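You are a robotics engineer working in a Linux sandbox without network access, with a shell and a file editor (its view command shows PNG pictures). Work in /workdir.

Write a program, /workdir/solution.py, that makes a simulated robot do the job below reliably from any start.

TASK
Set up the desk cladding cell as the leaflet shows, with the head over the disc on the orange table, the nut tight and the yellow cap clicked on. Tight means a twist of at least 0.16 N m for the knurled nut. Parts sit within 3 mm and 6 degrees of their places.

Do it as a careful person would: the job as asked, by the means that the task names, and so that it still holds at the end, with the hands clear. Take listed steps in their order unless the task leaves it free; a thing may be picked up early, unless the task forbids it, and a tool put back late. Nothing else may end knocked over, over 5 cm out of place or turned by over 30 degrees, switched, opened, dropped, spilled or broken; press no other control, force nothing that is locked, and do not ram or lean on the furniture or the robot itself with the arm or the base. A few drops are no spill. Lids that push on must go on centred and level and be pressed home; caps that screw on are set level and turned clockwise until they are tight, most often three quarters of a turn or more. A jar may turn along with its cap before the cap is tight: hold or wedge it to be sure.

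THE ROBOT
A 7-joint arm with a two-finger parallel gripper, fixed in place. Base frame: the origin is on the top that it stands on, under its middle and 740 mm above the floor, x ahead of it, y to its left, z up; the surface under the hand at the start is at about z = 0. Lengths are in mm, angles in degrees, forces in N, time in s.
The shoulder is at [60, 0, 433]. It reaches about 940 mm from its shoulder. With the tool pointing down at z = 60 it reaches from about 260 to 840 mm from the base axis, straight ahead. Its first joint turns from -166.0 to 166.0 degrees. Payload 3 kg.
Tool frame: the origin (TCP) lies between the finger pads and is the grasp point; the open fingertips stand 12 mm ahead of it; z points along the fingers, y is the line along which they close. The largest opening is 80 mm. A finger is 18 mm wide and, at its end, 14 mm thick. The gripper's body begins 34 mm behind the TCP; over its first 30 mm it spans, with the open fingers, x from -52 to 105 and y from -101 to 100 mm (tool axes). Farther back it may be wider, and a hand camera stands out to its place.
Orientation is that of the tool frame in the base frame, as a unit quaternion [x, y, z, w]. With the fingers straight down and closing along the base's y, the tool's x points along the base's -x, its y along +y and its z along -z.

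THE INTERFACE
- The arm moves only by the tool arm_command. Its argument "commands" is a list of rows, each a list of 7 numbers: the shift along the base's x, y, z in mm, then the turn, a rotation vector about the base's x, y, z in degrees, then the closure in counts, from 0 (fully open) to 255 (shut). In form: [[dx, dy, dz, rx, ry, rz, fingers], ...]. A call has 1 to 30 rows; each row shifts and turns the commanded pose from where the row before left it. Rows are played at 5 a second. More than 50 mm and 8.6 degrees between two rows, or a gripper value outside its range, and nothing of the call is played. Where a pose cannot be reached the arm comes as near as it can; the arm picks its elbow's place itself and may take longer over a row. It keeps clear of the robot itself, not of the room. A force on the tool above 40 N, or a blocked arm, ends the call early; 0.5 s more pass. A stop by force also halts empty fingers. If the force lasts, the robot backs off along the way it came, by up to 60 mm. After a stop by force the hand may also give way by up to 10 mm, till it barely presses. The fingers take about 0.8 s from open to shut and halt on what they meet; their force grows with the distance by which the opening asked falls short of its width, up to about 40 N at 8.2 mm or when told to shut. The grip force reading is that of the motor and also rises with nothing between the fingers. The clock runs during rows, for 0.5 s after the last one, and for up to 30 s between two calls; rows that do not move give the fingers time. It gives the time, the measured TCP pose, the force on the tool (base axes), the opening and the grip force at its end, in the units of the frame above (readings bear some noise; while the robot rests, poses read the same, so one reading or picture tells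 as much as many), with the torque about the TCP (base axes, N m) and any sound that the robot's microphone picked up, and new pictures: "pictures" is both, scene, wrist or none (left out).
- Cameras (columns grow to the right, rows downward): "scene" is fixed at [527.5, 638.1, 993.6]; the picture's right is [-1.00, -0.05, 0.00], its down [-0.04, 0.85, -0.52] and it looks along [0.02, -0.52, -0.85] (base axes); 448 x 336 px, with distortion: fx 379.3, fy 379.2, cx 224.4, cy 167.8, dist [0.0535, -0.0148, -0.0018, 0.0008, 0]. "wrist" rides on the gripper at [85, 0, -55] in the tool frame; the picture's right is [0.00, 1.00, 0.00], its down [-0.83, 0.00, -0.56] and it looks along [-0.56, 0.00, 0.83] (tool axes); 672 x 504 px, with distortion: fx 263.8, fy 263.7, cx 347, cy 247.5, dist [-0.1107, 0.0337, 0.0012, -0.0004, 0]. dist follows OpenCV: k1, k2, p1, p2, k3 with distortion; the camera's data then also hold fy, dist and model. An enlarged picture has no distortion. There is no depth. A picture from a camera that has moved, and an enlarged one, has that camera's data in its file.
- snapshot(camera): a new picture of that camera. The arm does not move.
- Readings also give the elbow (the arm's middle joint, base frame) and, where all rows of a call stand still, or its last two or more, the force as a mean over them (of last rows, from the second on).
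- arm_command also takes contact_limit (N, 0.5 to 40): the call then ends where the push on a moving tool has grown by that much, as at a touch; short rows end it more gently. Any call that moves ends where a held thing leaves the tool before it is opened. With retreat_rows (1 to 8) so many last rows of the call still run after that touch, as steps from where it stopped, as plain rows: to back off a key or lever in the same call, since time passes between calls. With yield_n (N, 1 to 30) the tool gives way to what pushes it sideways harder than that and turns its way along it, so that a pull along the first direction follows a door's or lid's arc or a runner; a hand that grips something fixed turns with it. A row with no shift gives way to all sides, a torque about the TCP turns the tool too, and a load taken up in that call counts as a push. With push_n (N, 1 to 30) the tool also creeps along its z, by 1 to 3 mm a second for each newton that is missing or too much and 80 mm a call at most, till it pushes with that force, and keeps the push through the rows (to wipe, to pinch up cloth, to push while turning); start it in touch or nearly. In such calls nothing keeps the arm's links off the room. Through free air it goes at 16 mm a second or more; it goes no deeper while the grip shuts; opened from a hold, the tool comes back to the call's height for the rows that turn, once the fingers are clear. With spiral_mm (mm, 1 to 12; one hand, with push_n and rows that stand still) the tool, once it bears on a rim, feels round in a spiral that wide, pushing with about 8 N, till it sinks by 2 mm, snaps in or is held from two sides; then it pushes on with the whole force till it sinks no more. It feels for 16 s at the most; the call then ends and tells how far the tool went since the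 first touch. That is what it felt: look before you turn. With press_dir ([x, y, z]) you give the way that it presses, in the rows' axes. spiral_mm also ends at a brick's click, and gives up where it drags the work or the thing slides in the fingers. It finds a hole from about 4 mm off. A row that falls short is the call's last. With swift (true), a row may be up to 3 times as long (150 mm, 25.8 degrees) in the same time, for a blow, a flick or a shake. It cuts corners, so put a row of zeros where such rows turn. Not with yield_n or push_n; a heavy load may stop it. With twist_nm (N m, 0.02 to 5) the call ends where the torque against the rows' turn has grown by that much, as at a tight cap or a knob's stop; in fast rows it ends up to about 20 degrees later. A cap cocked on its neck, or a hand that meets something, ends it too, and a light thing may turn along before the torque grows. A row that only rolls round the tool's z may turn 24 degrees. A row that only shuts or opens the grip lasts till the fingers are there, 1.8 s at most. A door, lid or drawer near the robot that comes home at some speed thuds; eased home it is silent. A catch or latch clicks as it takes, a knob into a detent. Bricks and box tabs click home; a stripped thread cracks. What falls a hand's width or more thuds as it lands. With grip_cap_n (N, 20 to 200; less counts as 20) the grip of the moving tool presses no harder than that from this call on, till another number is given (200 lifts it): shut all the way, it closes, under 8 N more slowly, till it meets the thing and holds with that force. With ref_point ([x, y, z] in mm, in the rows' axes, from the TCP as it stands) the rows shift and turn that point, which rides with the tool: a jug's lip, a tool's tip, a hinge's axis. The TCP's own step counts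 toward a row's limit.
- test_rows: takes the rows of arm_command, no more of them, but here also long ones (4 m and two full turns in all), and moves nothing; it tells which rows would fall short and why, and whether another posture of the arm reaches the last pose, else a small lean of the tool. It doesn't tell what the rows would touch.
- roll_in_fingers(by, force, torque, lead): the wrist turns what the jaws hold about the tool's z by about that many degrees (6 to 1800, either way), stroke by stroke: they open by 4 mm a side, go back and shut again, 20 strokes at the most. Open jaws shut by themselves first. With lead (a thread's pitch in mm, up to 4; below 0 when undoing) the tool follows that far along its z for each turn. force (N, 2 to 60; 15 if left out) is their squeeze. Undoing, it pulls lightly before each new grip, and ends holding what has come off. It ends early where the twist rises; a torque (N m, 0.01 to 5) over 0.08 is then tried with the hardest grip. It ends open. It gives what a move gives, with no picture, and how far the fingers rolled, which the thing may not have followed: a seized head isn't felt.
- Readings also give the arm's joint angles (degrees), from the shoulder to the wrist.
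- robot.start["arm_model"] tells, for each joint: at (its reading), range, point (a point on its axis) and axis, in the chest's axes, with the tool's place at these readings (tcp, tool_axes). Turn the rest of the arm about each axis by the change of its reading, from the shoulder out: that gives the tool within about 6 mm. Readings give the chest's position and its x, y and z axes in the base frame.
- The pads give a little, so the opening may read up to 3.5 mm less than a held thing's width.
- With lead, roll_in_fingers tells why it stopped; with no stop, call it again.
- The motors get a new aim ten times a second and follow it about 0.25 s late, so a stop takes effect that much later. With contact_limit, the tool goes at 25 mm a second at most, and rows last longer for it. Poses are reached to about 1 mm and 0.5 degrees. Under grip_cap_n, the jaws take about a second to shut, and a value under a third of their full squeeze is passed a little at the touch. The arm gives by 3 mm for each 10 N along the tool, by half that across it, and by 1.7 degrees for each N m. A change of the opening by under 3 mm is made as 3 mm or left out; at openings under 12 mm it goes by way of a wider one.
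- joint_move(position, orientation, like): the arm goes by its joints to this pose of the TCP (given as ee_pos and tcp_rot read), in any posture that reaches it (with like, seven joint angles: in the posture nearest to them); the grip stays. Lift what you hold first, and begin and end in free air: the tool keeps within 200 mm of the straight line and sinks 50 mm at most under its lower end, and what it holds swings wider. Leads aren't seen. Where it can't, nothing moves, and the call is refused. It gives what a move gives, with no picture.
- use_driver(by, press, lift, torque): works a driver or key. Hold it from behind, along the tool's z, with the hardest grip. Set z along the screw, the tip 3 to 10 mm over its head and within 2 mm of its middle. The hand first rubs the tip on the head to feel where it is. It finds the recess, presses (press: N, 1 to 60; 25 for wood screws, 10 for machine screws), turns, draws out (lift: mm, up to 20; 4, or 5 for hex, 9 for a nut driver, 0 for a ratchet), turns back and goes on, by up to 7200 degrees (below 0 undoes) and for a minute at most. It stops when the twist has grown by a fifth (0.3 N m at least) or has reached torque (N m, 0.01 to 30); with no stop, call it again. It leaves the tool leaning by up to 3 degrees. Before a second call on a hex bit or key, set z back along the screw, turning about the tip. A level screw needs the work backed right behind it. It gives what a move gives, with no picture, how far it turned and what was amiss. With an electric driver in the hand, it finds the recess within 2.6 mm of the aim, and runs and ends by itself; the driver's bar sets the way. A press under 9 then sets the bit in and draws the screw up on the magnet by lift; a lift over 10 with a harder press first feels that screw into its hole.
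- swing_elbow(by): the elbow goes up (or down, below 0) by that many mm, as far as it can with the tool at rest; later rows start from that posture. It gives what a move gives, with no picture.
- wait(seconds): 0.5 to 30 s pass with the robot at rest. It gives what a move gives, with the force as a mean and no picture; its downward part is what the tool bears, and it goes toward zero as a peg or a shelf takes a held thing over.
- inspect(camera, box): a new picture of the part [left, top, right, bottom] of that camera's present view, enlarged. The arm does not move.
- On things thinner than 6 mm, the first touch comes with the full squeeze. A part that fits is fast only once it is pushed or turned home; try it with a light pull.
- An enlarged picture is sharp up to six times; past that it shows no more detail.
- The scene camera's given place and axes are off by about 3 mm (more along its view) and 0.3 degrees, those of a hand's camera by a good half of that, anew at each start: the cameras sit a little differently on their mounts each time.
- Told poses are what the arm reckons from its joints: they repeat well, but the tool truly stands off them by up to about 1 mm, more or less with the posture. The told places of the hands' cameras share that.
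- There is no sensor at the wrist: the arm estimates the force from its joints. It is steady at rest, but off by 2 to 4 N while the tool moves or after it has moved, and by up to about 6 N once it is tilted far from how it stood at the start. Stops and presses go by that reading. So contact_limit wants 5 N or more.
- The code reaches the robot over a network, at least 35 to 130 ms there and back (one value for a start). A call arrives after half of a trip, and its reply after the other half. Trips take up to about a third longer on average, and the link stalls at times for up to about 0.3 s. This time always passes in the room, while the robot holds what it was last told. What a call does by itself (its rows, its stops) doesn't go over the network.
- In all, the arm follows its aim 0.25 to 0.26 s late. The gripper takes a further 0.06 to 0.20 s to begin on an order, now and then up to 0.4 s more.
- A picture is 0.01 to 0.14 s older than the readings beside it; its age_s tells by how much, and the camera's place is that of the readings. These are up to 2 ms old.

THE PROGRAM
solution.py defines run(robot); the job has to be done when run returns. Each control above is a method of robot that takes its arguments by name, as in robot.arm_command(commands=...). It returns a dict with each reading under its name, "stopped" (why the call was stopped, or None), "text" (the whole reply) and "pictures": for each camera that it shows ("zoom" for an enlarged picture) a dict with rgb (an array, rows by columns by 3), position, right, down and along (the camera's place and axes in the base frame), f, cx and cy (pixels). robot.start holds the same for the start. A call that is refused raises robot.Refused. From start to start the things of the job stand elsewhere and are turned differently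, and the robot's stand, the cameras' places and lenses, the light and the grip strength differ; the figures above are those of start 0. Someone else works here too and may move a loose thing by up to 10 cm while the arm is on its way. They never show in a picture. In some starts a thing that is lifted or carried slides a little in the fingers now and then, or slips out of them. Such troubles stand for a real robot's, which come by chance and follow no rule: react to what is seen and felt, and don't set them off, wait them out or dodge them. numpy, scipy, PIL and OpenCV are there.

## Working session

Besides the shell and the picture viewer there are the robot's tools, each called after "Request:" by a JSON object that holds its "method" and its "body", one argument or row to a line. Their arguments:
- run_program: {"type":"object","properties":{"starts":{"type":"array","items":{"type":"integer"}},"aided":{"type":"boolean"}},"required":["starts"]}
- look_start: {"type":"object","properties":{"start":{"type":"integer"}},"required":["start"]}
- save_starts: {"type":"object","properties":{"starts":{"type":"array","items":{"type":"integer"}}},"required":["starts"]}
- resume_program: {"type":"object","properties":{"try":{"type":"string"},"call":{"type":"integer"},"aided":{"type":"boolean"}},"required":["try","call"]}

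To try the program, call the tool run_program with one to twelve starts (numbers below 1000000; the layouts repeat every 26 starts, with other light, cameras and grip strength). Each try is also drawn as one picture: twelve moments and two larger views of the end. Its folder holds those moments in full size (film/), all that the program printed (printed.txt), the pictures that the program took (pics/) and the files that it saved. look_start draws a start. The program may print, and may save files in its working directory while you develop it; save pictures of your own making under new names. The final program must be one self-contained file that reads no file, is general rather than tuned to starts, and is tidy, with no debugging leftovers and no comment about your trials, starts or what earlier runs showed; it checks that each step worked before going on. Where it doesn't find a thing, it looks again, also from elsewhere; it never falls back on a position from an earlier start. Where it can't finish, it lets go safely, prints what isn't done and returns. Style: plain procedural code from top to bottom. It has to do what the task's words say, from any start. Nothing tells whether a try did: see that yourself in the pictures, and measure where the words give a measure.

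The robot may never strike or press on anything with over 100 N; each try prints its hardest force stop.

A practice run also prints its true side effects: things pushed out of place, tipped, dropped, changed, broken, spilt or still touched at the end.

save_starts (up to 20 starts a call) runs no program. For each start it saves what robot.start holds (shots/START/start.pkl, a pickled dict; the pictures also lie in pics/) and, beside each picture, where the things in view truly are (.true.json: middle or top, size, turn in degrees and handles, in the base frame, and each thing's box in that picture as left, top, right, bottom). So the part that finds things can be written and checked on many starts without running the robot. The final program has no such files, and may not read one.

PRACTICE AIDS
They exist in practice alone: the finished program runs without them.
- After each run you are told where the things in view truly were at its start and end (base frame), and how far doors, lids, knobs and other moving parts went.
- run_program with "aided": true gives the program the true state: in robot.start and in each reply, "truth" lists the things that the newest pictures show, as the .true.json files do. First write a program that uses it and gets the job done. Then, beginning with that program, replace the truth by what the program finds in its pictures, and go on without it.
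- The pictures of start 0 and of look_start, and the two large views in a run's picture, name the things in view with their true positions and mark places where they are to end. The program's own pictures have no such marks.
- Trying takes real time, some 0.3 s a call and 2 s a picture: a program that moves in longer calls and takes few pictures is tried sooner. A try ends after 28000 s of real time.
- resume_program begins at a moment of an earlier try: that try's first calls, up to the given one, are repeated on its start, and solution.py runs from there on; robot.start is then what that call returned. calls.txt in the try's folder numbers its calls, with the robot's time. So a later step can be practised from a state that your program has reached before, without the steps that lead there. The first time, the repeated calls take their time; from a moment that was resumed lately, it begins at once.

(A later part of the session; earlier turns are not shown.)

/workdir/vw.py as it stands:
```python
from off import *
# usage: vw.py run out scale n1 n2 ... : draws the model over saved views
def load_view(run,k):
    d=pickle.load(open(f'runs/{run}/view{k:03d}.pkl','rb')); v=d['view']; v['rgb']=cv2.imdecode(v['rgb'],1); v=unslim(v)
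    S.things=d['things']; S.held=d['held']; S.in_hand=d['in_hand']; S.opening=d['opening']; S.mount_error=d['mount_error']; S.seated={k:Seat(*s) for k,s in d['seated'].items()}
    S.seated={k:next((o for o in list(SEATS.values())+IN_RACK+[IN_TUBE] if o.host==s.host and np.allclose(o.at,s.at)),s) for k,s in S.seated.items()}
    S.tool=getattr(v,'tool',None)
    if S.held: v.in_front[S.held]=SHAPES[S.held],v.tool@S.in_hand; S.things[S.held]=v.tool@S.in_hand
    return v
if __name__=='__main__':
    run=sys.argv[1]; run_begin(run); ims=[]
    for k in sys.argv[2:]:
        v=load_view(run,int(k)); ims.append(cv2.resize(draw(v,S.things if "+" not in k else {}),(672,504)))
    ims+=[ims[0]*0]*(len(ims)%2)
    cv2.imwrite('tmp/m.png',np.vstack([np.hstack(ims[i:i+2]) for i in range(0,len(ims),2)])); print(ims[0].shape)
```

Request:
{"method": "run_program", "body": {
  "starts": [167,168,169,170,171,172,173,174,175,176,177,178]
}}

```text
start 167: the program ran to its end; ended at 1497 s after 654 calls; force stops 0; side effects: none; picture: runs/056_start167/film.png
truly, at the start (base frame, mm): workpiece disc middle [750.0, 309.0, 9.0], turned -146.0 degrees; small die block middle [420.0, 329.0, 12.0], turned -114.0 degrees; height collar middle [553.0, -98.0, 11.0], turned 15.0 degrees; head arm middle [628.0, 151.0, 11.0], turned -28.0 degrees; powder nozzle middle [738.0, 51.0, 43.0], turned -19.0 degrees; head body middle [528.0, 92.0, 24.0], turned -33.0 degrees; lens barrel middle [778.0, 181.0, 22.0], turned -77.0 degrees; green screen panel middle [207.0, -253.0, 69.0], turned -45.0 degrees; green screen panel middle [167.0, -293.0, 69.0], turned -45.0 degrees; green screen panel middle [246.0, -213.0, 69.0], turned -45.0 degrees; gold spatter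 guard middle [286.0, -174.0, 32.0], turned -45.0 degrees; knurled nut middle [548.0, 174.0, 8.0], turned 14.0 degrees; yellow dust cap middle [432.0, 251.0, 8.0], turned -21.0 degrees; leaflet middle [799.0, -101.0, 133.0], turned -135.0 degrees
truly, at the end (base frame, mm): workpiece disc middle [407.0, 1.0, 47.0], turned -97.0 degrees; small die block middle [350.0, -56.0, 50.0], turned -135.0 degrees; height collar middle [463.0, -56.0, 111.0], turned 27.0 degrees; head arm middle [436.0, -28.0, 132.0], turned -135.0 degrees; powder nozzle middle [408.0, 0.0, 111.0], turned 0.0 degrees; head body middle [407.0, 0.0, 168.0], turned -24.0 degrees; lens barrel middle [407.0, 1.0, 204.0], turned -61.0 degrees; green screen panel middle [465.0, -112.0, 71.0], turned -135.0 degrees; green screen panel middle [322.0, -117.0, 71.0], turned -45.0 degrees; green screen panel middle [471.0, 31.0, 71.0], turned -45.0 degrees; gold spatter guard middle [326.0, 27.0, 34.0], turned -135.0 degrees; knurled nut middle [464.0, -56.0, 152.0], turned -4.0 degrees; yellow dust cap middle [407.0, 1.0, 226.0], turned 15.0 degrees
The cell is set up.

start 168: the program ran to its end; ended at 1050 s after 502 calls; force stops 0; side effects: none; picture: runs/056_start168/film.png
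truly, at the start (base frame, mm): workpiece disc middle [402.0, 328.0, 9.0], turned 147.0 degrees; small die block middle [589.0, 442.0, 12.0], turned 34.0 degrees; height collar middle [611.0, 2.0, 11.0], turned 18.0 degrees; head arm middle [703.0, 296.0, 11.0], turned -44.0 degrees; powder nozzle middle [737.0, 154.0, 43.0], turned 131.0 degrees; head body middle [688.0, 496.0, 24.0], turned 110.0 degrees; lens barrel middle [564.0, 190.0, 22.0], turned -102.0 degrees; green screen panel middle [277.0, -112.0, 69.0], turned -45.0 degrees; green screen panel middle [238.0, -151.0, 69.0], turned -45.0 degrees; green screen panel middle [317.0, -72.0, 69.0], turned -45.0 degrees; gold spatter guard middle [356.0, -33.0, 32.0], turned -45.0 degrees; knurled nut middle [786.0, 369.0, 8.0], turned 98.0 degrees; yellow dust cap middle [560.0, 325.0, 8.0], turned -160.0 degrees
truly, at the end (base frame, mm): workpiece disc middle [478.0, 142.0, 47.0], turned -75.0 degrees; small die block middle [421.0, 85.0, 50.0], turned 45.0 degrees; height collar middle [535.0, 85.0, 111.0], turned 160.0 degrees; head arm middle [506.0, 113.0, 132.0], turned -135.0 degrees; powder nozzle middle [479.0, 141.0, 111.0], turned 174.0 degrees; head body middle [478.0, 141.0, 168.0], turned 83.0 degrees; lens barrel middle [478.0, 141.0, 204.0], turned -150.0 degrees; green screen panel middle [535.0, 29.0, 71.0], turned -135.0 degrees; green screen panel middle [393.0, 24.0, 71.0], turned -45.0 degrees; green screen panel middle [540.0, 174.0, 71.0], turned 135.0 degrees; gold spatter guard middle [397.0, 169.0, 34.0], turned -135.0 degrees; knurled nut middle [535.0, 85.0, 152.0], turned -126.0 degrees; yellow dust cap middle [477.0, 142.0, 226.0], turned -51.0 degrees
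The cell is set up.

start 169: the program ran to its end; ended at 1233 s after 488 calls; force stops 0; side effects: none; picture: runs/056_start169/film.png
truly, at the start (base frame, mm): workpiece disc middle [168.0, 755.0, 9.0], turned -117.0 degrees; small die block middle [458.0, 407.0, 12.0], turned -14.0 degrees; height collar middle [152.0, 492.0, 11.0], turned -75.0 degrees; head arm middle [325.0, 646.0, 11.0], turned 14.0 degrees; powder nozzle middle [470.0, 502.0, 43.0], turned -16.0 degrees; head body middle [245.0, 574.0, 24.0], turned 95.0 degrees; lens barrel middle [313.0, 503.0, 22.0], turned 74.0 degrees; green screen panel middle [325.0, 67.0, 69.0], turned 0.0 degrees; green screen panel middle [325.0, 11.0, 69.0], turned 0.0 degrees; green screen panel middle [325.0, 123.0, 69.0], turned 0.0 degrees; gold spatter guard middle [325.0, 179.0, 32.0], turned 0.0 degrees; knurled nut middle [329.0, 779.0, 8.0], turned 178.0 degrees; yellow dust cap middle [403.0, 722.0, 8.0], turned 88.0 degrees
truly, at the end (base frame, mm): workpiece disc middle [288.0, 388.0, 47.0], turned 30.0 degrees; small die block middle [288.0, 308.0, 50.0], turned 90.0 degrees; height collar middle [368.0, 388.0, 111.0], turned -115.0 degrees; head arm middle [328.0, 388.0, 132.0], turned -91.0 degrees; powder nozzle middle [289.0, 388.0, 111.0], turned -150.0 degrees; head body middle [288.0, 389.0, 168.0], turned -133.0 degrees; lens barrel middle [287.0, 389.0, 204.0], turned 49.0 degrees; green screen panel middle [325.0, 67.0, 69.0], turned 0.0 degrees; green screen panel middle [325.0, 11.0, 69.0], turned 0.0 degrees; green screen panel middle [357.0, 123.0, 77.0], turned 0.0 degrees; gold spatter guard middle [325.0, 179.0, 32.0], turned 0.0 degrees; knurled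 nut middle [368.0, 388.0, 152.0], turned -136.0 degrees; yellow dust cap middle [287.0, 389.0, 226.0], turned -148.0 degrees
Gave up: the panel 1 is nowhere to be seen
Not done: panel 1, panel 2, panel 3, guard

start 170: the program ran to its end; ended at 965 s after 444 calls; force stops 0; side effects: none; picture: runs/056_start170/film.png
truly, at the start (base frame, mm): workpiece disc middle [582.0, 191.0, 9.0], turned -104.0 degrees; small die block middle [509.0, -122.0, 12.0], turned -32.0 degrees; height collar middle [672.0, 285.0, 11.0], turned 124.0 degrees; head arm middle [788.0, 280.0, 11.0], turned -41.0 degrees; powder nozzle middle [556.0, 330.0, 43.0], turned -89.0 degrees; head body middle [607.0, 394.0, 24.0], turned 173.0 degrees; lens barrel middle [840.0, 235.0, 22.0], turned 119.0 degrees; green screen panel middle [242.0, -218.0, 69.0], turned -45.0 degrees; green screen panel middle [202.0, -257.0, 69.0], turned -45.0 degrees; green screen panel middle [281.0, -178.0, 69.0], turned -45.0 degrees; gold spatter guard middle [321.0, -138.0, 32.0], turned -45.0 degrees; knurled nut middle [396.0, 217.0, 8.0], turned -65.0 degrees; yellow dust cap middle [573.0, 100.0, 8.0], turned 95.0 degrees
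truly, at the end (base frame, mm): workpiece disc middle [443.0, 35.0, 47.0], turned 45.0 degrees; small die block middle [386.0, -21.0, 50.0], turned 45.0 degrees; height collar middle [499.0, -21.0, 111.0], turned 161.0 degrees; head arm middle [471.0, 7.0, 132.0], turned -135.0 degrees; powder nozzle middle [444.0, 35.0, 111.0], turned 139.0 degrees; head body middle [443.0, 36.0, 168.0], turned 130.0 degrees; lens barrel middle [443.0, 36.0, 204.0], turned -77.0 degrees; green screen panel middle [500.0, -76.0, 71.0], turned -135.0 degrees; green screen panel middle [357.0, -80.0, 71.0], turned -45.0 degrees; green screen panel middle [506.0, 67.0, 71.0], turned -45.0 degrees; gold spatter guard middle [362.0, 62.0, 34.0], turned -135.0 degrees; knurled nut middle [499.0, -21.0, 152.0], turned -95.0 degrees; yellow dust cap middle [443.0, 36.0, 226.0], turned 12.0 degrees
The cell is set up.

start 171: the program ran to its end; ended at 1477 s after 641 calls; force stops 0; side effects: none; picture: runs/056_start171/film.png
truly, at the start (base frame, mm): workpiece disc middle [472.0, 122.0, 9.0], turned -117.0 degrees; small die block middle [163.0, 355.0, 12.0], turned 10.0 degrees; height collar middle [93.0, 404.0, 11.0], turned 14.0 degrees; head arm middle [312.0, 654.0, 11.0], turned -162.0 degrees; powder nozzle middle [237.0, 449.0, 43.0], turned 179.0 degrees; head body middle [480.0, 530.0, 24.0], turned 157.0 degrees; lens barrel middle [490.0, 261.0, 22.0], turned 98.0 degrees; green screen panel middle [325.0, -33.0, 69.0], turned 0.0 degrees; green screen panel middle [325.0, -89.0, 69.0], turned 0.0 degrees; green screen panel middle [325.0, 23.0, 69.0], turned 0.0 degrees; gold spatter guard middle [325.0, 79.0, 32.0], turned 0.0 degrees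; knurled nut middle [474.0, 606.0, 8.0], turned 110.0 degrees; yellow dust cap middle [244.0, 468.0, 8.0], turned 151.0 degrees
truly, at the end (base frame, mm): workpiece disc middle [288.0, 288.0, 47.0], turned -102.0 degrees; small die block middle [288.0, 208.0, 50.0], turned -90.0 degrees; height collar middle [368.0, 287.0, 111.0], turned -69.0 degrees; head arm middle [328.0, 288.0, 132.0], turned -90.0 degrees; powder nozzle middle [289.0, 288.0, 111.0], turned -120.0 degrees; head body middle [288.0, 288.0, 168.0], turned 107.0 degrees; lens barrel middle [288.0, 288.0, 204.0], turned -175.0 degrees; green screen panel middle [408.0, 251.0, 71.0], turned -90.0 degrees; green screen panel middle [311.0, 145.0, 71.0], turned 0.0 degrees; green screen panel middle [310.0, 355.0, 71.0], turned 0.0 degrees; gold spatter guard middle [212.0, 250.0, 34.0], turned -90.0 degrees; knurled nut middle [368.0, 288.0, 152.0], turned -42.0 degrees; yellow dust cap middle [287.0, 288.0, 226.0], turned -124.0 degrees
The cell is set up.

start 172: the program ran to its end; ended at 1056 s after 471 calls; force stops 0; side effects: none; picture: runs/056_start172/film.png
truly, at the start (base frame, mm): workpiece disc middle [460.0, 217.0, 9.0], turned 89.0 degrees; small die block middle [555.0, 186.0, 12.0], turned -58.0 degrees; height collar middle [809.0, 266.0, 11.0], turned -167.0 degrees; head arm middle [598.0, 342.0, 11.0], turned 105.0 degrees; powder nozzle middle [603.0, 104.0, 43.0], turned 85.0 degrees; head body middle [577.0, -129.0, 24.0], turned -32.0 degrees; lens barrel middle [667.0, 241.0, 22.0], turned -111.0 degrees; green screen panel middle [242.0, -218.0, 69.0], turned -45.0 degrees; green screen panel middle [202.0, -257.0, 69.0], turned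 -45.0 degrees; green screen panel middle [281.0, -178.0, 69.0], turned -45.0 degrees; gold spatter guard middle [321.0, -139.0, 32.0], turned -45.0 degrees; knurled nut middle [325.0, 126.0, 8.0], turned -154.0 degrees; yellow dust cap middle [831.0, 156.0, 8.0], turned -149.0 degrees; leaflet middle [873.0, -4.0, 133.0], turned -137.0 degrees
truly, at the end (base frame, mm): workpiece disc middle [443.0, 35.0, 47.0], turned -103.0 degrees; small die block middle [387.0, -21.0, 50.0], turned 45.0 degrees; height collar middle [499.0, -20.0, 111.0], turned -60.0 degrees; head arm middle [471.0, 7.0, 132.0], turned -135.0 degrees; powder nozzle middle [443.0, 35.0, 111.0], turned 78.0 degrees; head body middle [442.0, 36.0, 168.0], turned 98.0 degrees; lens barrel middle [442.0, 36.0, 204.0], turned -135.0 degrees; green screen panel middle [500.0, -77.0, 71.0], turned -135.0 degrees; green screen panel middle [357.0, -81.0, 71.0], turned -45.0 degrees; green screen panel middle [505.0, 67.0, 71.0], turned -45.0 degrees; gold spatter guard middle [362.0, 62.0, 34.0], turned -135.0 degrees; knurled nut middle [499.0, -21.0, 152.0], turned -156.0 degrees; yellow dust cap middle [441.0, 37.0, 226.0], turned 52.0 degrees
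The cell is set up.

start 173: the program ran to its end; ended at 1035 s after 458 calls; force stops 0; side effects: none; picture: runs/056_start173/film.png
truly, at the start (base frame, mm): workpiece disc middle [148.0, 368.0, 9.0], turned 104.0 degrees; small die block middle [28.0, 628.0, 12.0], turned 118.0 degrees; height collar middle [108.0, 558.0, 11.0], turned -2.0 degrees; head arm middle [302.0, 664.0, 11.0], turned -6.0 degrees; powder nozzle middle [185.0, 501.0, 43.0], turned -119.0 degrees; head body middle [277.0, 539.0, 24.0], turned 98.0 degrees; lens barrel middle [519.0, 365.0, 22.0], turned 41.0 degrees; green screen panel middle [325.0, 67.0, 69.0], turned 0.0 degrees; green screen panel middle [325.0, 11.0, 69.0], turned 0.0 degrees; green screen panel middle [325.0, 123.0, 69.0], turned 0.0 degrees; gold spatter guard middle [325.0, 179.0, 32.0], turned 0.0 degrees; knurled nut middle [174.0, 706.0, 8.0], turned -24.0 degrees; yellow dust cap middle [361.0, 769.0, 8.0], turned -161.0 degrees
truly, at the end (base frame, mm): workpiece disc middle [288.0, 388.0, 47.0], turned 93.0 degrees; small die block middle [288.0, 308.0, 50.0], turned 90.0 degrees; height collar middle [368.0, 388.0, 111.0], turned 100.0 degrees; head arm middle [328.0, 388.0, 132.0], turned -90.0 degrees; powder nozzle middle [289.0, 388.0, 111.0], turned 104.0 degrees; head body middle [288.0, 388.0, 168.0], turned 86.0 degrees; lens barrel middle [287.0, 388.0, 204.0], turned 7.0 degrees; green screen panel middle [408.0, 351.0, 71.0], turned -90.0 degrees; green screen panel middle [310.0, 245.0, 71.0], turned 0.0 degrees; green screen panel middle [310.0, 455.0, 71.0], turned 0.0 degrees; gold spatter guard middle [212.0, 349.0, 34.0], turned -90.0 degrees;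 knurled nut middle [368.0, 388.0, 152.0], turned 66.0 degrees; yellow dust cap middle [287.0, 388.0, 226.0], turned -21.0 degrees
The cell is set up.

start 174: the program ran to its end; ended at 1098 s after 505 calls; force stops 0; side effects: none; picture: runs/056_start174/film.png
truly, at the start (base frame, mm): workpiece disc middle [774.0, -277.0, 9.0], turned -86.0 degrees; small die block middle [655.0, -167.0, 12.0], turned 88.0 degrees; height collar middle [515.0, 24.0, 11.0], turned -14.0 degrees; head arm middle [754.0, -58.0, 11.0], turned -140.0 degrees; powder nozzle middle [536.0, -347.0, 43.0], turned 100.0 degrees; head body middle [684.0, -255.0, 24.0], turned -171.0 degrees; lens barrel middle [536.0, -103.0, 22.0], turned -52.0 degrees; green screen panel middle [117.0, -275.0, 69.0], turned -90.0 degrees; green screen panel middle [61.0, -275.0, 69.0], turned -90.0 degrees; green screen panel middle [173.0, -275.0, 69.0], turned -90.0 degrees; gold spatter guard middle [229.0, -275.0, 32.0], turned -90.0 degrees; knurled nut middle [810.0, -211.0, 8.0], turned -69.0 degrees; yellow dust cap middle [778.0, -334.0, 8.0], turned -27.0 degrees
truly, at the end (base frame, mm): workpiece disc middle [438.0, -238.0, 47.0], turned -31.0 degrees; small die block middle [358.0, -238.0, 50.0], turned 0.0 degrees; height collar middle [438.0, -319.0, 111.0], turned 146.0 degrees; head arm middle [438.0, -278.0, 132.0], turned 180.0 degrees; powder nozzle middle [438.0, -239.0, 111.0], turned 150.0 degrees; head body middle [438.0, -238.0, 168.0], turned 138.0 degrees; lens barrel middle [438.0, -238.0, 204.0], turned 55.0 degrees; green screen panel middle [399.0, -358.0, 71.0], turned -180.0 degrees; green screen panel middle [295.0, -261.0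, 71.0], turned -90.0 degrees; green screen panel middle [505.0, -259.0, 71.0], turned -90.0 degrees; gold spatter guard middle [401.0, -162.0, 34.0], turned -180.0 degrees; knurled nut middle [438.0, -318.0, 152.0], turned -113.0 degrees; yellow dust cap middle [438.0, -237.0, 226.0], turned 105.0 degrees
The cell is set up.

start 175: the program ran to its end; ended at 1063 s after 462 calls; force stops 0; side effects: none; picture: runs/056_start175/film.png
truly, at the start (base frame, mm): workpiece disc middle [420.0, 580.0, 9.0], turned -30.0 degrees; small die block middle [283.0, 306.0, 12.0], turned -112.0 degrees; height collar middle [76.0, 309.0, 11.0], turned 97.0 degrees; head arm middle [282.0, 480.0, 11.0], turned -10.0 degrees; powder nozzle middle [476.0, 336.0, 43.0], turned 1.0 degrees; head body middle [193.0, 339.0, 24.0], turned -61.0 degrees; lens barrel middle [111.0, 400.0, 22.0], turned -65.0 degrees; green screen panel middle [325.0, -133.0, 69.0], turned 0.0 degrees; green screen panel middle [325.0, -189.0, 69.0], turned 0.0 degrees; green screen panel middle [325.0, -77.0, 69.0], turned 0.0 degrees; gold spatter guard middle [325.0, -21.0, 32.0], turned 0.0 degrees; knurled nut middle [160.0, 597.0, 8.0], turned 151.0 degrees; yellow dust cap middle [494.0, 352.0, 8.0], turned -131.0 degrees
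truly, at the end (base frame, mm): workpiece disc middle [287.0, 188.0, 47.0], turned 60.0 degrees; small die block middle [288.0, 108.0, 50.0], turned -91.0 degrees; height collar middle [368.0, 188.0, 111.0], turned 32.0 degrees; head arm middle [328.0, 188.0, 132.0], turned -90.0 degrees; powder nozzle middle [289.0, 187.0, 111.0], turned 15.0 degrees; head body middle [288.0, 187.0, 168.0], turned -81.0 degrees; lens barrel middle [288.0, 187.0, 204.0], turned -96.0 degrees; green screen panel middle [408.0, 151.0, 71.0], turned -90.0 degrees; green screen panel middle [311.0, 45.0, 71.0], turned 0.0 degrees; green screen panel middle [310.0, 255.0, 71.0], turned 0.0 degrees; gold spatter guard middle [212.0, 151.0, 34.0], turned -90.0 degrees; knurled nut middle [368.0, 188.0, 152.0], turned -103.0 degrees; yellow dust cap middle [287.0, 187.0, 226.0], turned 64.0 degrees
The cell is set up.

start 176: the program ran to its end; ended at 925 s after 434 calls; force stops 0; side effects: none; picture: runs/056_start176/film.png
truly, at the start (base frame, mm): workpiece disc middle [391.0, -40.0, 9.0], turned 134.0 degrees; small die block middle [198.0, -455.0, 12.0], turned 147.0 degrees; height collar middle [633.0, -161.0, 11.0], turned -67.0 degrees; head arm middle [720.0, -345.0, 11.0], turned 112.0 degrees; powder nozzle middle [615.0, -436.0, 43.0], turned 55.0 degrees; head body middle [324.0, -390.0, 24.0], turned 130.0 degrees; lens barrel middle [415.0, -189.0, 22.0], turned 162.0 degrees; green screen panel middle [-33.0, -275.0, 69.0], turned -90.0 degrees; green screen panel middle [-89.0, -275.0, 69.0], turned -90.0 degrees; green screen panel middle [23.0, -275.0, 69.0], turned -90.0 degrees; gold spatter guard middle [79.0, -275.0, 32.0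], turned -90.0 degrees; knurled nut middle [566.0, -232.0, 8.0], turned -11.0 degrees; yellow dust cap middle [481.0, -143.0, 8.0], turned -117.0 degrees; leaflet middle [542.0, -585.0, 133.0], turned -179.0 degrees
truly, at the end (base frame, mm): workpiece disc middle [288.0, -238.0, 47.0], turned 73.0 degrees; small die block middle [208.0, -238.0, 50.0], turned 180.0 degrees; height collar middle [288.0, -318.0, 111.0], turned 2.0 degrees; head arm middle [288.0, -278.0, 132.0], turned 180.0 degrees; powder nozzle middle [288.0, -239.0, 111.0], turned 40.0 degrees; head body middle [288.0, -238.0, 168.0], turned 153.0 degrees; lens barrel middle [288.0, -238.0, 204.0], turned 148.0 degrees; green screen panel middle [250.0, -358.0, 71.0], turned 180.0 degrees; green screen panel middle [145.0, -260.0, 71.0], turned -90.0 degrees; green screen panel middle [355.0, -261.0, 71.0], turned -90.0 degrees; gold spatter guard middle [249.0, -162.0, 34.0], turned -180.0 degrees; knurled nut middle [288.0, -318.0, 152.0], turned -169.0 degrees; yellow dust cap middle [288.0, -238.0, 226.0], turned -52.0 degrees
The cell is set up.

start 177: the program ran to its end; ended at 1149 s after 491 calls; force stops 0; side effects: none; picture: runs/056_start177/film.png
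truly, at the start (base frame, mm): workpiece disc middle [445.0, -209.0, 9.0], turned -126.0 degrees; small die block middle [376.0, -105.0, 12.0], turned -71.0 degrees; height collar middle [605.0, -125.0, 11.0], turned -24.0 degrees; head arm middle [758.0, -375.0, 11.0], turned -51.0 degrees; powder nozzle middle [760.0, -216.0, 43.0], turned -21.0 degrees; head body middle [529.0, -154.0, 24.0], turned -112.0 degrees; lens barrel middle [502.0, -427.0, 22.0], turned 144.0 degrees; green screen panel middle [17.0, -275.0, 69.0], turned -90.0 degrees; green screen panel middle [-39.0, -275.0, 69.0], turned -90.0 degrees; green screen panel middle [73.0, -275.0, 69.0], turned -90.0 degrees; gold spatter guard middle [129.0, -275.0, 32.0], turned -90.0 degrees; knurled nut middle [703.0, -205.0, 8.0], turned 2.0 degrees; yellow dust cap middle [660.0, -30.0, 8.0], turned 109.0 degrees
truly, at the end (base frame, mm): workpiece disc middle [338.0, -238.0, 47.0], turned 0.0 degrees; small die block middle [258.0, -238.0, 50.0], turned 0.0 degrees; height collar middle [338.0, -318.0, 111.0], turned -59.0 degrees; head arm middle [338.0, -278.0, 132.0], turned 180.0 degrees; powder nozzle middle [337.0, -239.0, 111.0], turned 0.0 degrees; head body middle [337.0, -238.0, 168.0], turned -107.0 degrees; lens barrel middle [337.0, -238.0, 204.0], turned 40.0 degrees; green screen panel middle [299.0, -358.0, 71.0], turned 180.0 degrees; green screen panel middle [195.0, -260.0, 71.0], turned -90.0 degrees; green screen panel middle [405.0, -260.0, 71.0], turned -90.0 degrees; gold spatter guard middle [299.0, -162.0, 34.0], turned 180.0 degrees; knurled nut middle [338.0, -318.0, 152.0], turned 10.0 degrees; yellow dust cap middle [337.0, -237.0, 226.0], turned -110.0 degrees
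The cell is set up.

start 178: the program ran to its end; ended at 1019 s after 484 calls; force stops 0; side effects: none; picture: runs/056_start178/film.png
truly, at the start (base frame, mm): workpiece disc middle [541.0, 157.0, 9.0], turned 5.0 degrees; small die block middle [388.0, 56.0, 12.0], turned -23.0 degrees; height collar middle [205.0, 186.0, 11.0], turned -148.0 degrees; head arm middle [284.0, 292.0, 11.0], turned 86.0 degrees; powder nozzle middle [131.0, 391.0, 43.0], turned 85.0 degrees; head body middle [254.0, 489.0, 24.0], turned 104.0 degrees; lens barrel middle [516.0, 481.0, 22.0], turned -127.0 degrees; green screen panel middle [833.0, 325.0, 69.0], turned 90.0 degrees; green screen panel middle [889.0, 325.0, 69.0], turned 90.0 degrees; green screen panel middle [777.0, 325.0, 69.0], turned 90.0 degrees; gold spatter guard middle [721.0, 325.0, 32.0], turned 90.0 degrees; knurled nut middle [251.0, 65.0, 8.0], turned 30.0 degrees; yellow dust cap middle [421.0, 475.0, 8.0], turned -14.0 degrees; leaflet middle [284.0, 633.0, 133.0], turned 0.0 degrees
truly, at the end (base frame, mm): workpiece disc middle [512.0, 288.0, 47.0], turned 17.0 degrees; small die block middle [592.0, 288.0, 50.0], turned 180.0 degrees; height collar middle [512.0, 368.0, 111.0], turned -171.0 degrees; head arm middle [512.0, 328.0, 132.0], turned 0.0 degrees; powder nozzle middle [512.0, 289.0, 111.0], turned -66.0 degrees; head body middle [512.0, 288.0, 168.0], turned -4.0 degrees; lens barrel middle [511.0, 288.0, 204.0], turned -178.0 degrees; green screen panel middle [551.0, 408.0, 71.0], turned -180.0 degrees; green screen panel middle [655.0, 309.0, 71.0], turned 90.0 degrees; green screen panel middle [445.0, 310.0, 71.0], turned -90.0 degrees; gold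 spatter guard middle [551.0, 212.0, 34.0], turned 180.0 degrees; knurled nut middle [512.0, 368.0, 152.0], turned -19.0 degrees; yellow dust cap middle [511.0, 287.0, 226.0], turned -144.0 degrees
The cell is set up.
```

```bash
cd /workdir; cp solution.py tmp/solution_056.py; tail -45 runs/056_start169/calls.txt | tr '\n' ';'; echo; ls runs/056_start169/pics | grep png | tail -14 | tr '\n' ' '; cat t65.py
```

```text
444 1157.8 s inspect;445 1160.1 s joint_move;446 1160.1 s inspect;447 1162.3 s joint_move;448 1162.4 s inspect;449 1168.5 s arm_command;450 1171.1 s joint_move;451 1173.4 s joint_move;452 1173.4 s inspect;453 1175.8 s arm_command;454 1175.8 s inspect;455 1177.8 s arm_command;456 1179.1 s arm_command;457 1180.5 s arm_command;458 1183.0 s joint_move;459 1185.4 s joint_move;460 1185.5 s inspect;461 1185.5 s inspect;462 1188.1 s arm_command;463 1188.1 s inspect;464 1188.2 s inspect;465 1189.5 s arm_command;466 1190.3 s arm_command;467 1191.1 s arm_command;468 1193.2 s arm_command;469 1194.2 s arm_command;470 1195.1 s arm_command;471 1195.9 s arm_command;472 1197.0 s arm_command;473 1198.6 s arm_command;474 1209.3 s arm_command;475 1211.1 s joint_move;476 1211.2 s inspect;477 1213.5 s arm_command;478 1213.6 s inspect;479 1215.7 s arm_command;480 1216.8 s arm_command;481 1218.2 s arm_command;482 1219.8 s joint_move;483 1221.5 s arm_command;484 1224.4 s joint_move;485 1224.5 s inspect;486 1224.6 s inspect;487 1230.7 s joint_move;488 1232.9 s joint_move;
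487_zoom.png 489_zoom.png 491_zoom.png 493_zoom.png 497_zoom.png 499_zoom.png 505_zoom.png 506_zoom.png 508_zoom.png 509_zoom.png 522_zoom.png 524_zoom.png 531_zoom.png 532_zoom.png from vw import *
run=sys.argv[1]; run_begin(run); ims=[]
for k in sys.argv[2:]:
    v=load_view(run,int(k)); im=cv2.resize(v.rgb[...,::-1].copy(),(336,252),interpolation=cv2.INTER_AREA); cv2.putText(im,k,(5,20),0,0.6,(0,0,255),2); ims.append(im)
ims+=[ims[0]*0]*(-len(ims)%4)
cv2.imwrite('tmp/m.png',np.vstack([np.hstack(ims[i:i+4]) for i in range(0,len(ims),4)]))
```

View /workdir/runs/056_start169/film.png

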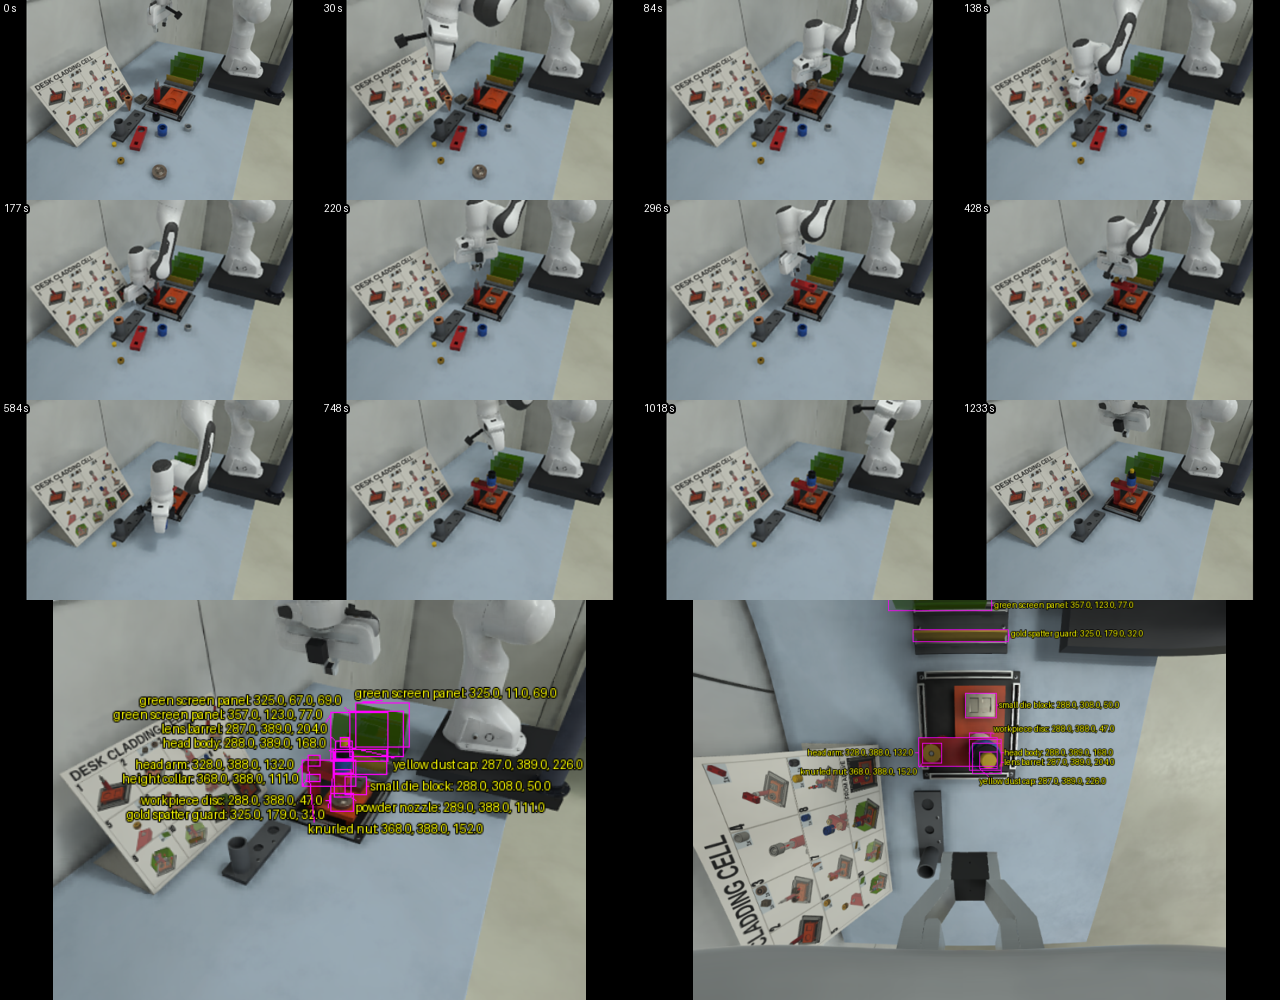

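```bash
cd /workdir && python3 mont.py tmp/m.png 2 1 runs/056_start169/pics/{522,524,531,532}_zoom.png; cat runs/056_start169/pics/531_zoom.json | head -c 900; echo; cat src/40_pictures.py; cat off.py | head -60
```

```text
{"position": [388.5, -12.3, 380.1], "right": [-0.9877, -0.029, 0.154], "down": [0.0723, 0.7874, 0.6122], "along": [-0.1391, 0.6158, -0.7756], "f": 849.9, "cx": 285.3, "cy": 472.3, "age_s": 0.035}
# ---------------------------------------------------------------- pictures

def make_view(picture, camera=None):
    """A picture with its camera's pose T, corrected as far as that camera is known, and with what may hide things in it."""
    T = pose(picture["position"], Rotation.from_matrix(
        np.stack([picture["right"], picture["down"], picture["along"]], 1)).as_matrix())
    rgb = np.asarray(picture["rgb"])
    view = SimpleNamespace(T=T, f=picture["f"], centre=np.array([picture["cx"], picture["cy"]]), lens=picture.get("dist"),
                           rgb=rgb, soft=cv2.GaussianBlur(rgb.astype(np.float32) + 20, (0, 0), 0.8),
                           in_front={}, mask=None, slack=0)
    view.level = np.percentile(view.soft.mean(2), 75)
    if camera == "wrist":
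        view.tool, view.joints = pose(S.tool[:3, 3], T[:3, :3] @ S.mount[:3, :3].T), S.joints
        view.T = view.tool @ S.mount @ nudge(S.mount_error)
        view.in_front = {"hand": (PALM + fingers(S.opening), view.tool)}
    if camera == "scene":
        view.tool, view.T, view.slack = S.tool, S.cameras["scene"].T, 0.3
        view.in_front = {"hand": (HAND + fingers(S.opening), S.tool), **arm_solids()}
    if S.held:
        view.in_front[S.held] = SHAPES[S.held], view.tool @ S.in_hand
    dbg_view(view)  #DBG
    return view


def project(view, points):
    local = unapply(view.T, points)
    flat = local[..., :2] / np.maximum(local[..., 2:], 1e-3)
    if view.lens is not None:
        k1, k2, p1, p2 = view.lens[:4]
        x, y = flat[..., 0], flat[..., 1]
        r2 = np.minimum(x * x + y * y, 6)
        gain = 1 + k1 * r2 + k2 * r2 * r2
        flat = np.stack([x * gain + 2 * p1 * x * y + p2 * (r2 + 2 * x * x),
                         y * gain + p1 * (r2 + 2 * y * y) + 2 * p2 * x * y], -1)
    return view.centre + view.f * flat


def in_picture(view, pixels, border=3):
    return ((pixels > border) & (pixels < np.array(view.rgb.shape[1::-1]) - 1 - border)).all(-1)


def sample(image, pixels):
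    """An image's values at any array of pixel places."""
    flat = pixels.reshape(-1, 2).astype(np.float32)
    grid = np.concatenate([flat, np.zeros((-len(flat) % 2048, 2), np.float32)]).reshape(-1, 2048, 2)
    values = cv2.remap(image, grid, None, cv2.INTER_LINEAR, borderMode=cv2.BORDER_REPLICATE)
    return values.reshape(grid.size // 2, -1)[:len(flat)].reshape(pixels.shape[:-1] + (-1,))


def enlarged(camera, frame):
    return make_view(S.robot.inspect(camera=camera, box=np.round(frame).astype(int).tolist())["pictures"]["zoom"], camera)


def close_up(points, margin=0, camera="wrist"):
    """A new view, enlarged round some points."""
    S.cameras["wrist"].T = S.tool @ S.mount
    whole = S.cameras[camera]
    size = np.array(whole.rgb.shape[1::-1])
    pixels = np.clip(project(whole, points), 0, size)
    spare = margin * whole.f / np.linalg.norm(np.mean(points, 0) - whole.T[:3, 3])
    half = size / 2 * np.clip(((np.ptp(pixels, axis=0) + 2 * spare + 8) / size).max(), 1 / 6, 0.98)
    centre = np.clip((pixels.min(0) + pixels.max(0)) / 2, half, size - half)
    return enlarged(camera, np.concatenate([centre - half, centre + half]))


def look_down(spot, height, ground, face=None):
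    """Takes the hand's camera over a spot, or as near as the arm gets; or to one side, to see a face that points so."""
    tools, costs = [], []
    inward = unit((S.shoulder - spot) * [1, 1, 0])
    for back, side in product((-160, -80, 0, 80, 160, 240, 320), [0] if face is None else (-150, 0, 150)):
        shift = back * inward + side * np.cross(Z, inward)
        eye = np.array([*spot[:2], height]) + shift
        for yaw in range(0, 360, 45):
            R = swing(-Z, unit(spot - eye)) @ turn(Z, yaw) @ turn(Y, 16) @ DOWN
            tools.append(pose(eye - R @ S.mount[:3, 3], R))
            costs.append(np.linalg.norm(shift) / 60 + (0 if face is None else max(0, 140 - abs(shift @ face)) / 15))
    joints, effort = postures(np.array(tools), ground)
    cost = costs + effort + 0.3 * np.abs(joints - S.joints).max(1)
    cost[headroom(ground.roomy, np.array(tools), carried_points()) < 25] = np.inf
    if not np.isfinite(cost.min()):
        raise Trouble("the camera can't be taken there")
    travel(tools[cost.argmin()], joints[cost.argmin()], ground)


def overview():
    """A view, enlarged twice, of what lies ahead of the fingers."""
    width, height = S.cameras["wrist"].rgb.shape[1::-1]
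    return enlarged("wrist", [width / 4, height / 14, 3 * width / 4, height / 14 + height / 2])


def begin(robot):
    S.robot, S.held, S.closure, S.mount_error = robot, None, 0, np.zeros(6)
    S.things, S.seated, S.heard = {"stand": pose()}, {}, ""
    S.chance = np.random.default_rng(0)
    learn_arm(robot.start)
    note(robot.start)
    S.aim = S.tool
    S.cameras = {name: make_view(picture) for name, picture in robot.start["pictures"].items()}
    S.mount = np.linalg.inv(S.tool) @ S.cameras["wrist"].T


import glob, json, pickle, time, sys
import sol
from sol import *
NAMES={'workpiece disc':'disc','small die block':'block','height collar':'collar','head arm':'arm','knurled nut':'nut','powder nozzle':'nozzle','head body':'body','lens barrel':'lens','yellow dust cap':'cap','gold spatter guard':'guard','leaflet':'leaflet'}
DBG.file=sys.stdout; DBG.save=False
def unslim(d):
    v=SimpleNamespace(**d); v.soft=cv2.GaussianBlur(v.rgb.astype(np.float32)+20,(0,0),0.8); v.level=np.percentile(v.soft.mean(2),75); v.mask=None; v.slack=getattr(v,"slack",0); return v
def truth(n):
    out={}
    for cam in 'scene','wrist':
        j=json.load(open(f'shots/{n}/pics/000_{cam}.true.json'))
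        for t in (j['things'] if isinstance(j,dict) else j):
            if t['name'] in NAMES: out[NAMES[t['name']]]=t
    return out
def load(n):
    d=pickle.load(open(sorted(glob.glob(f'runs/00[678]_start{n}/data.pkl'))[-1],'rb'))
    start=pickle.load(open(f'shots/{n}/start.pkl','rb'))
    q=DBG.quiet; DBG.quiet=True; begin(SimpleNamespace(start=start)); DBG.quiet=q
    return SimpleNamespace(C=d['C'],first=unslim(d['first']),calib=[unslim(v) for v in d['calib']],survey=[unslim(v) for v in d['survey']],truth=truth(n))
def draw(view,items,scale=1):
    im=cv2.resize(view.rgb[...,::-1].copy(),None,fx=scale,fy=scale,interpolation=cv2.INTER_CUBIC)
    for name,T in items.items():
        if name=='stand': continue
        P,_=edges_in_view(view,name,T)
        for u,v in np.round((project(view,apply(T,P))+.5)*scale-.5).astype(int): im[v,u]=(0,255,0); im[min(v+1,im.shape[0]-1),u]=(255,0,255)
    return im
STARTS=[0,1,2,3,4,5,7,8,9,10,12,15,17]
def prep(n):
    d=load(n); S.things['cell']=d.C
    r=fit('cell',d.C,d.calib,[20,20,.3,.3,.3,5],12,mount_doubt=2.5); C=r.T; S.mount_error=r.mount_error
    C=pose([*C[:2,3],0],turn(Z,np.degrees(np.arctan2(C[1,0],C[0,0]))))
    for k in 'cell','plate','rack','holder': S.things[k]=C
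    for k,T in zip(['guard']+PANELS,RACK_SLOTS): S.things[k]=C@T
    for v in d.survey+[d.first]: v.T=v.told@nudge(S.mount_error)
    d.C=C; return d
def true_pose(name,t):
    R=turn(Z,t['yaw'])@turn(X,t['tilt'])
    return pose(np.array(t['centre'])-R@middle(SHAPES[name]),R)

def run_view(run,k,opening=80):
    f=glob.glob(f'runs/{run}/pics/{k:03d}_*.json')[0]; j=json.load(open(f)); j['rgb']=cv2.imread(f[:-4]+'png')[...,::-1]
    S.opening=opening; return make_view(j,'scene' not in f)
def run_begin(run):
    n=int(run.split('start')[1])%26; start=pickle.load(open(f'shots/{n}/start.pkl','rb'))
    q=DBG.quiet; DBG.quiet=True; begin(SimpleNamespace(start=start)); DBG.quiet=q
    S.things=pickle.load(open(f'runs/{run}/things.pkl','rb')); S.cell=S.things['cell']
```

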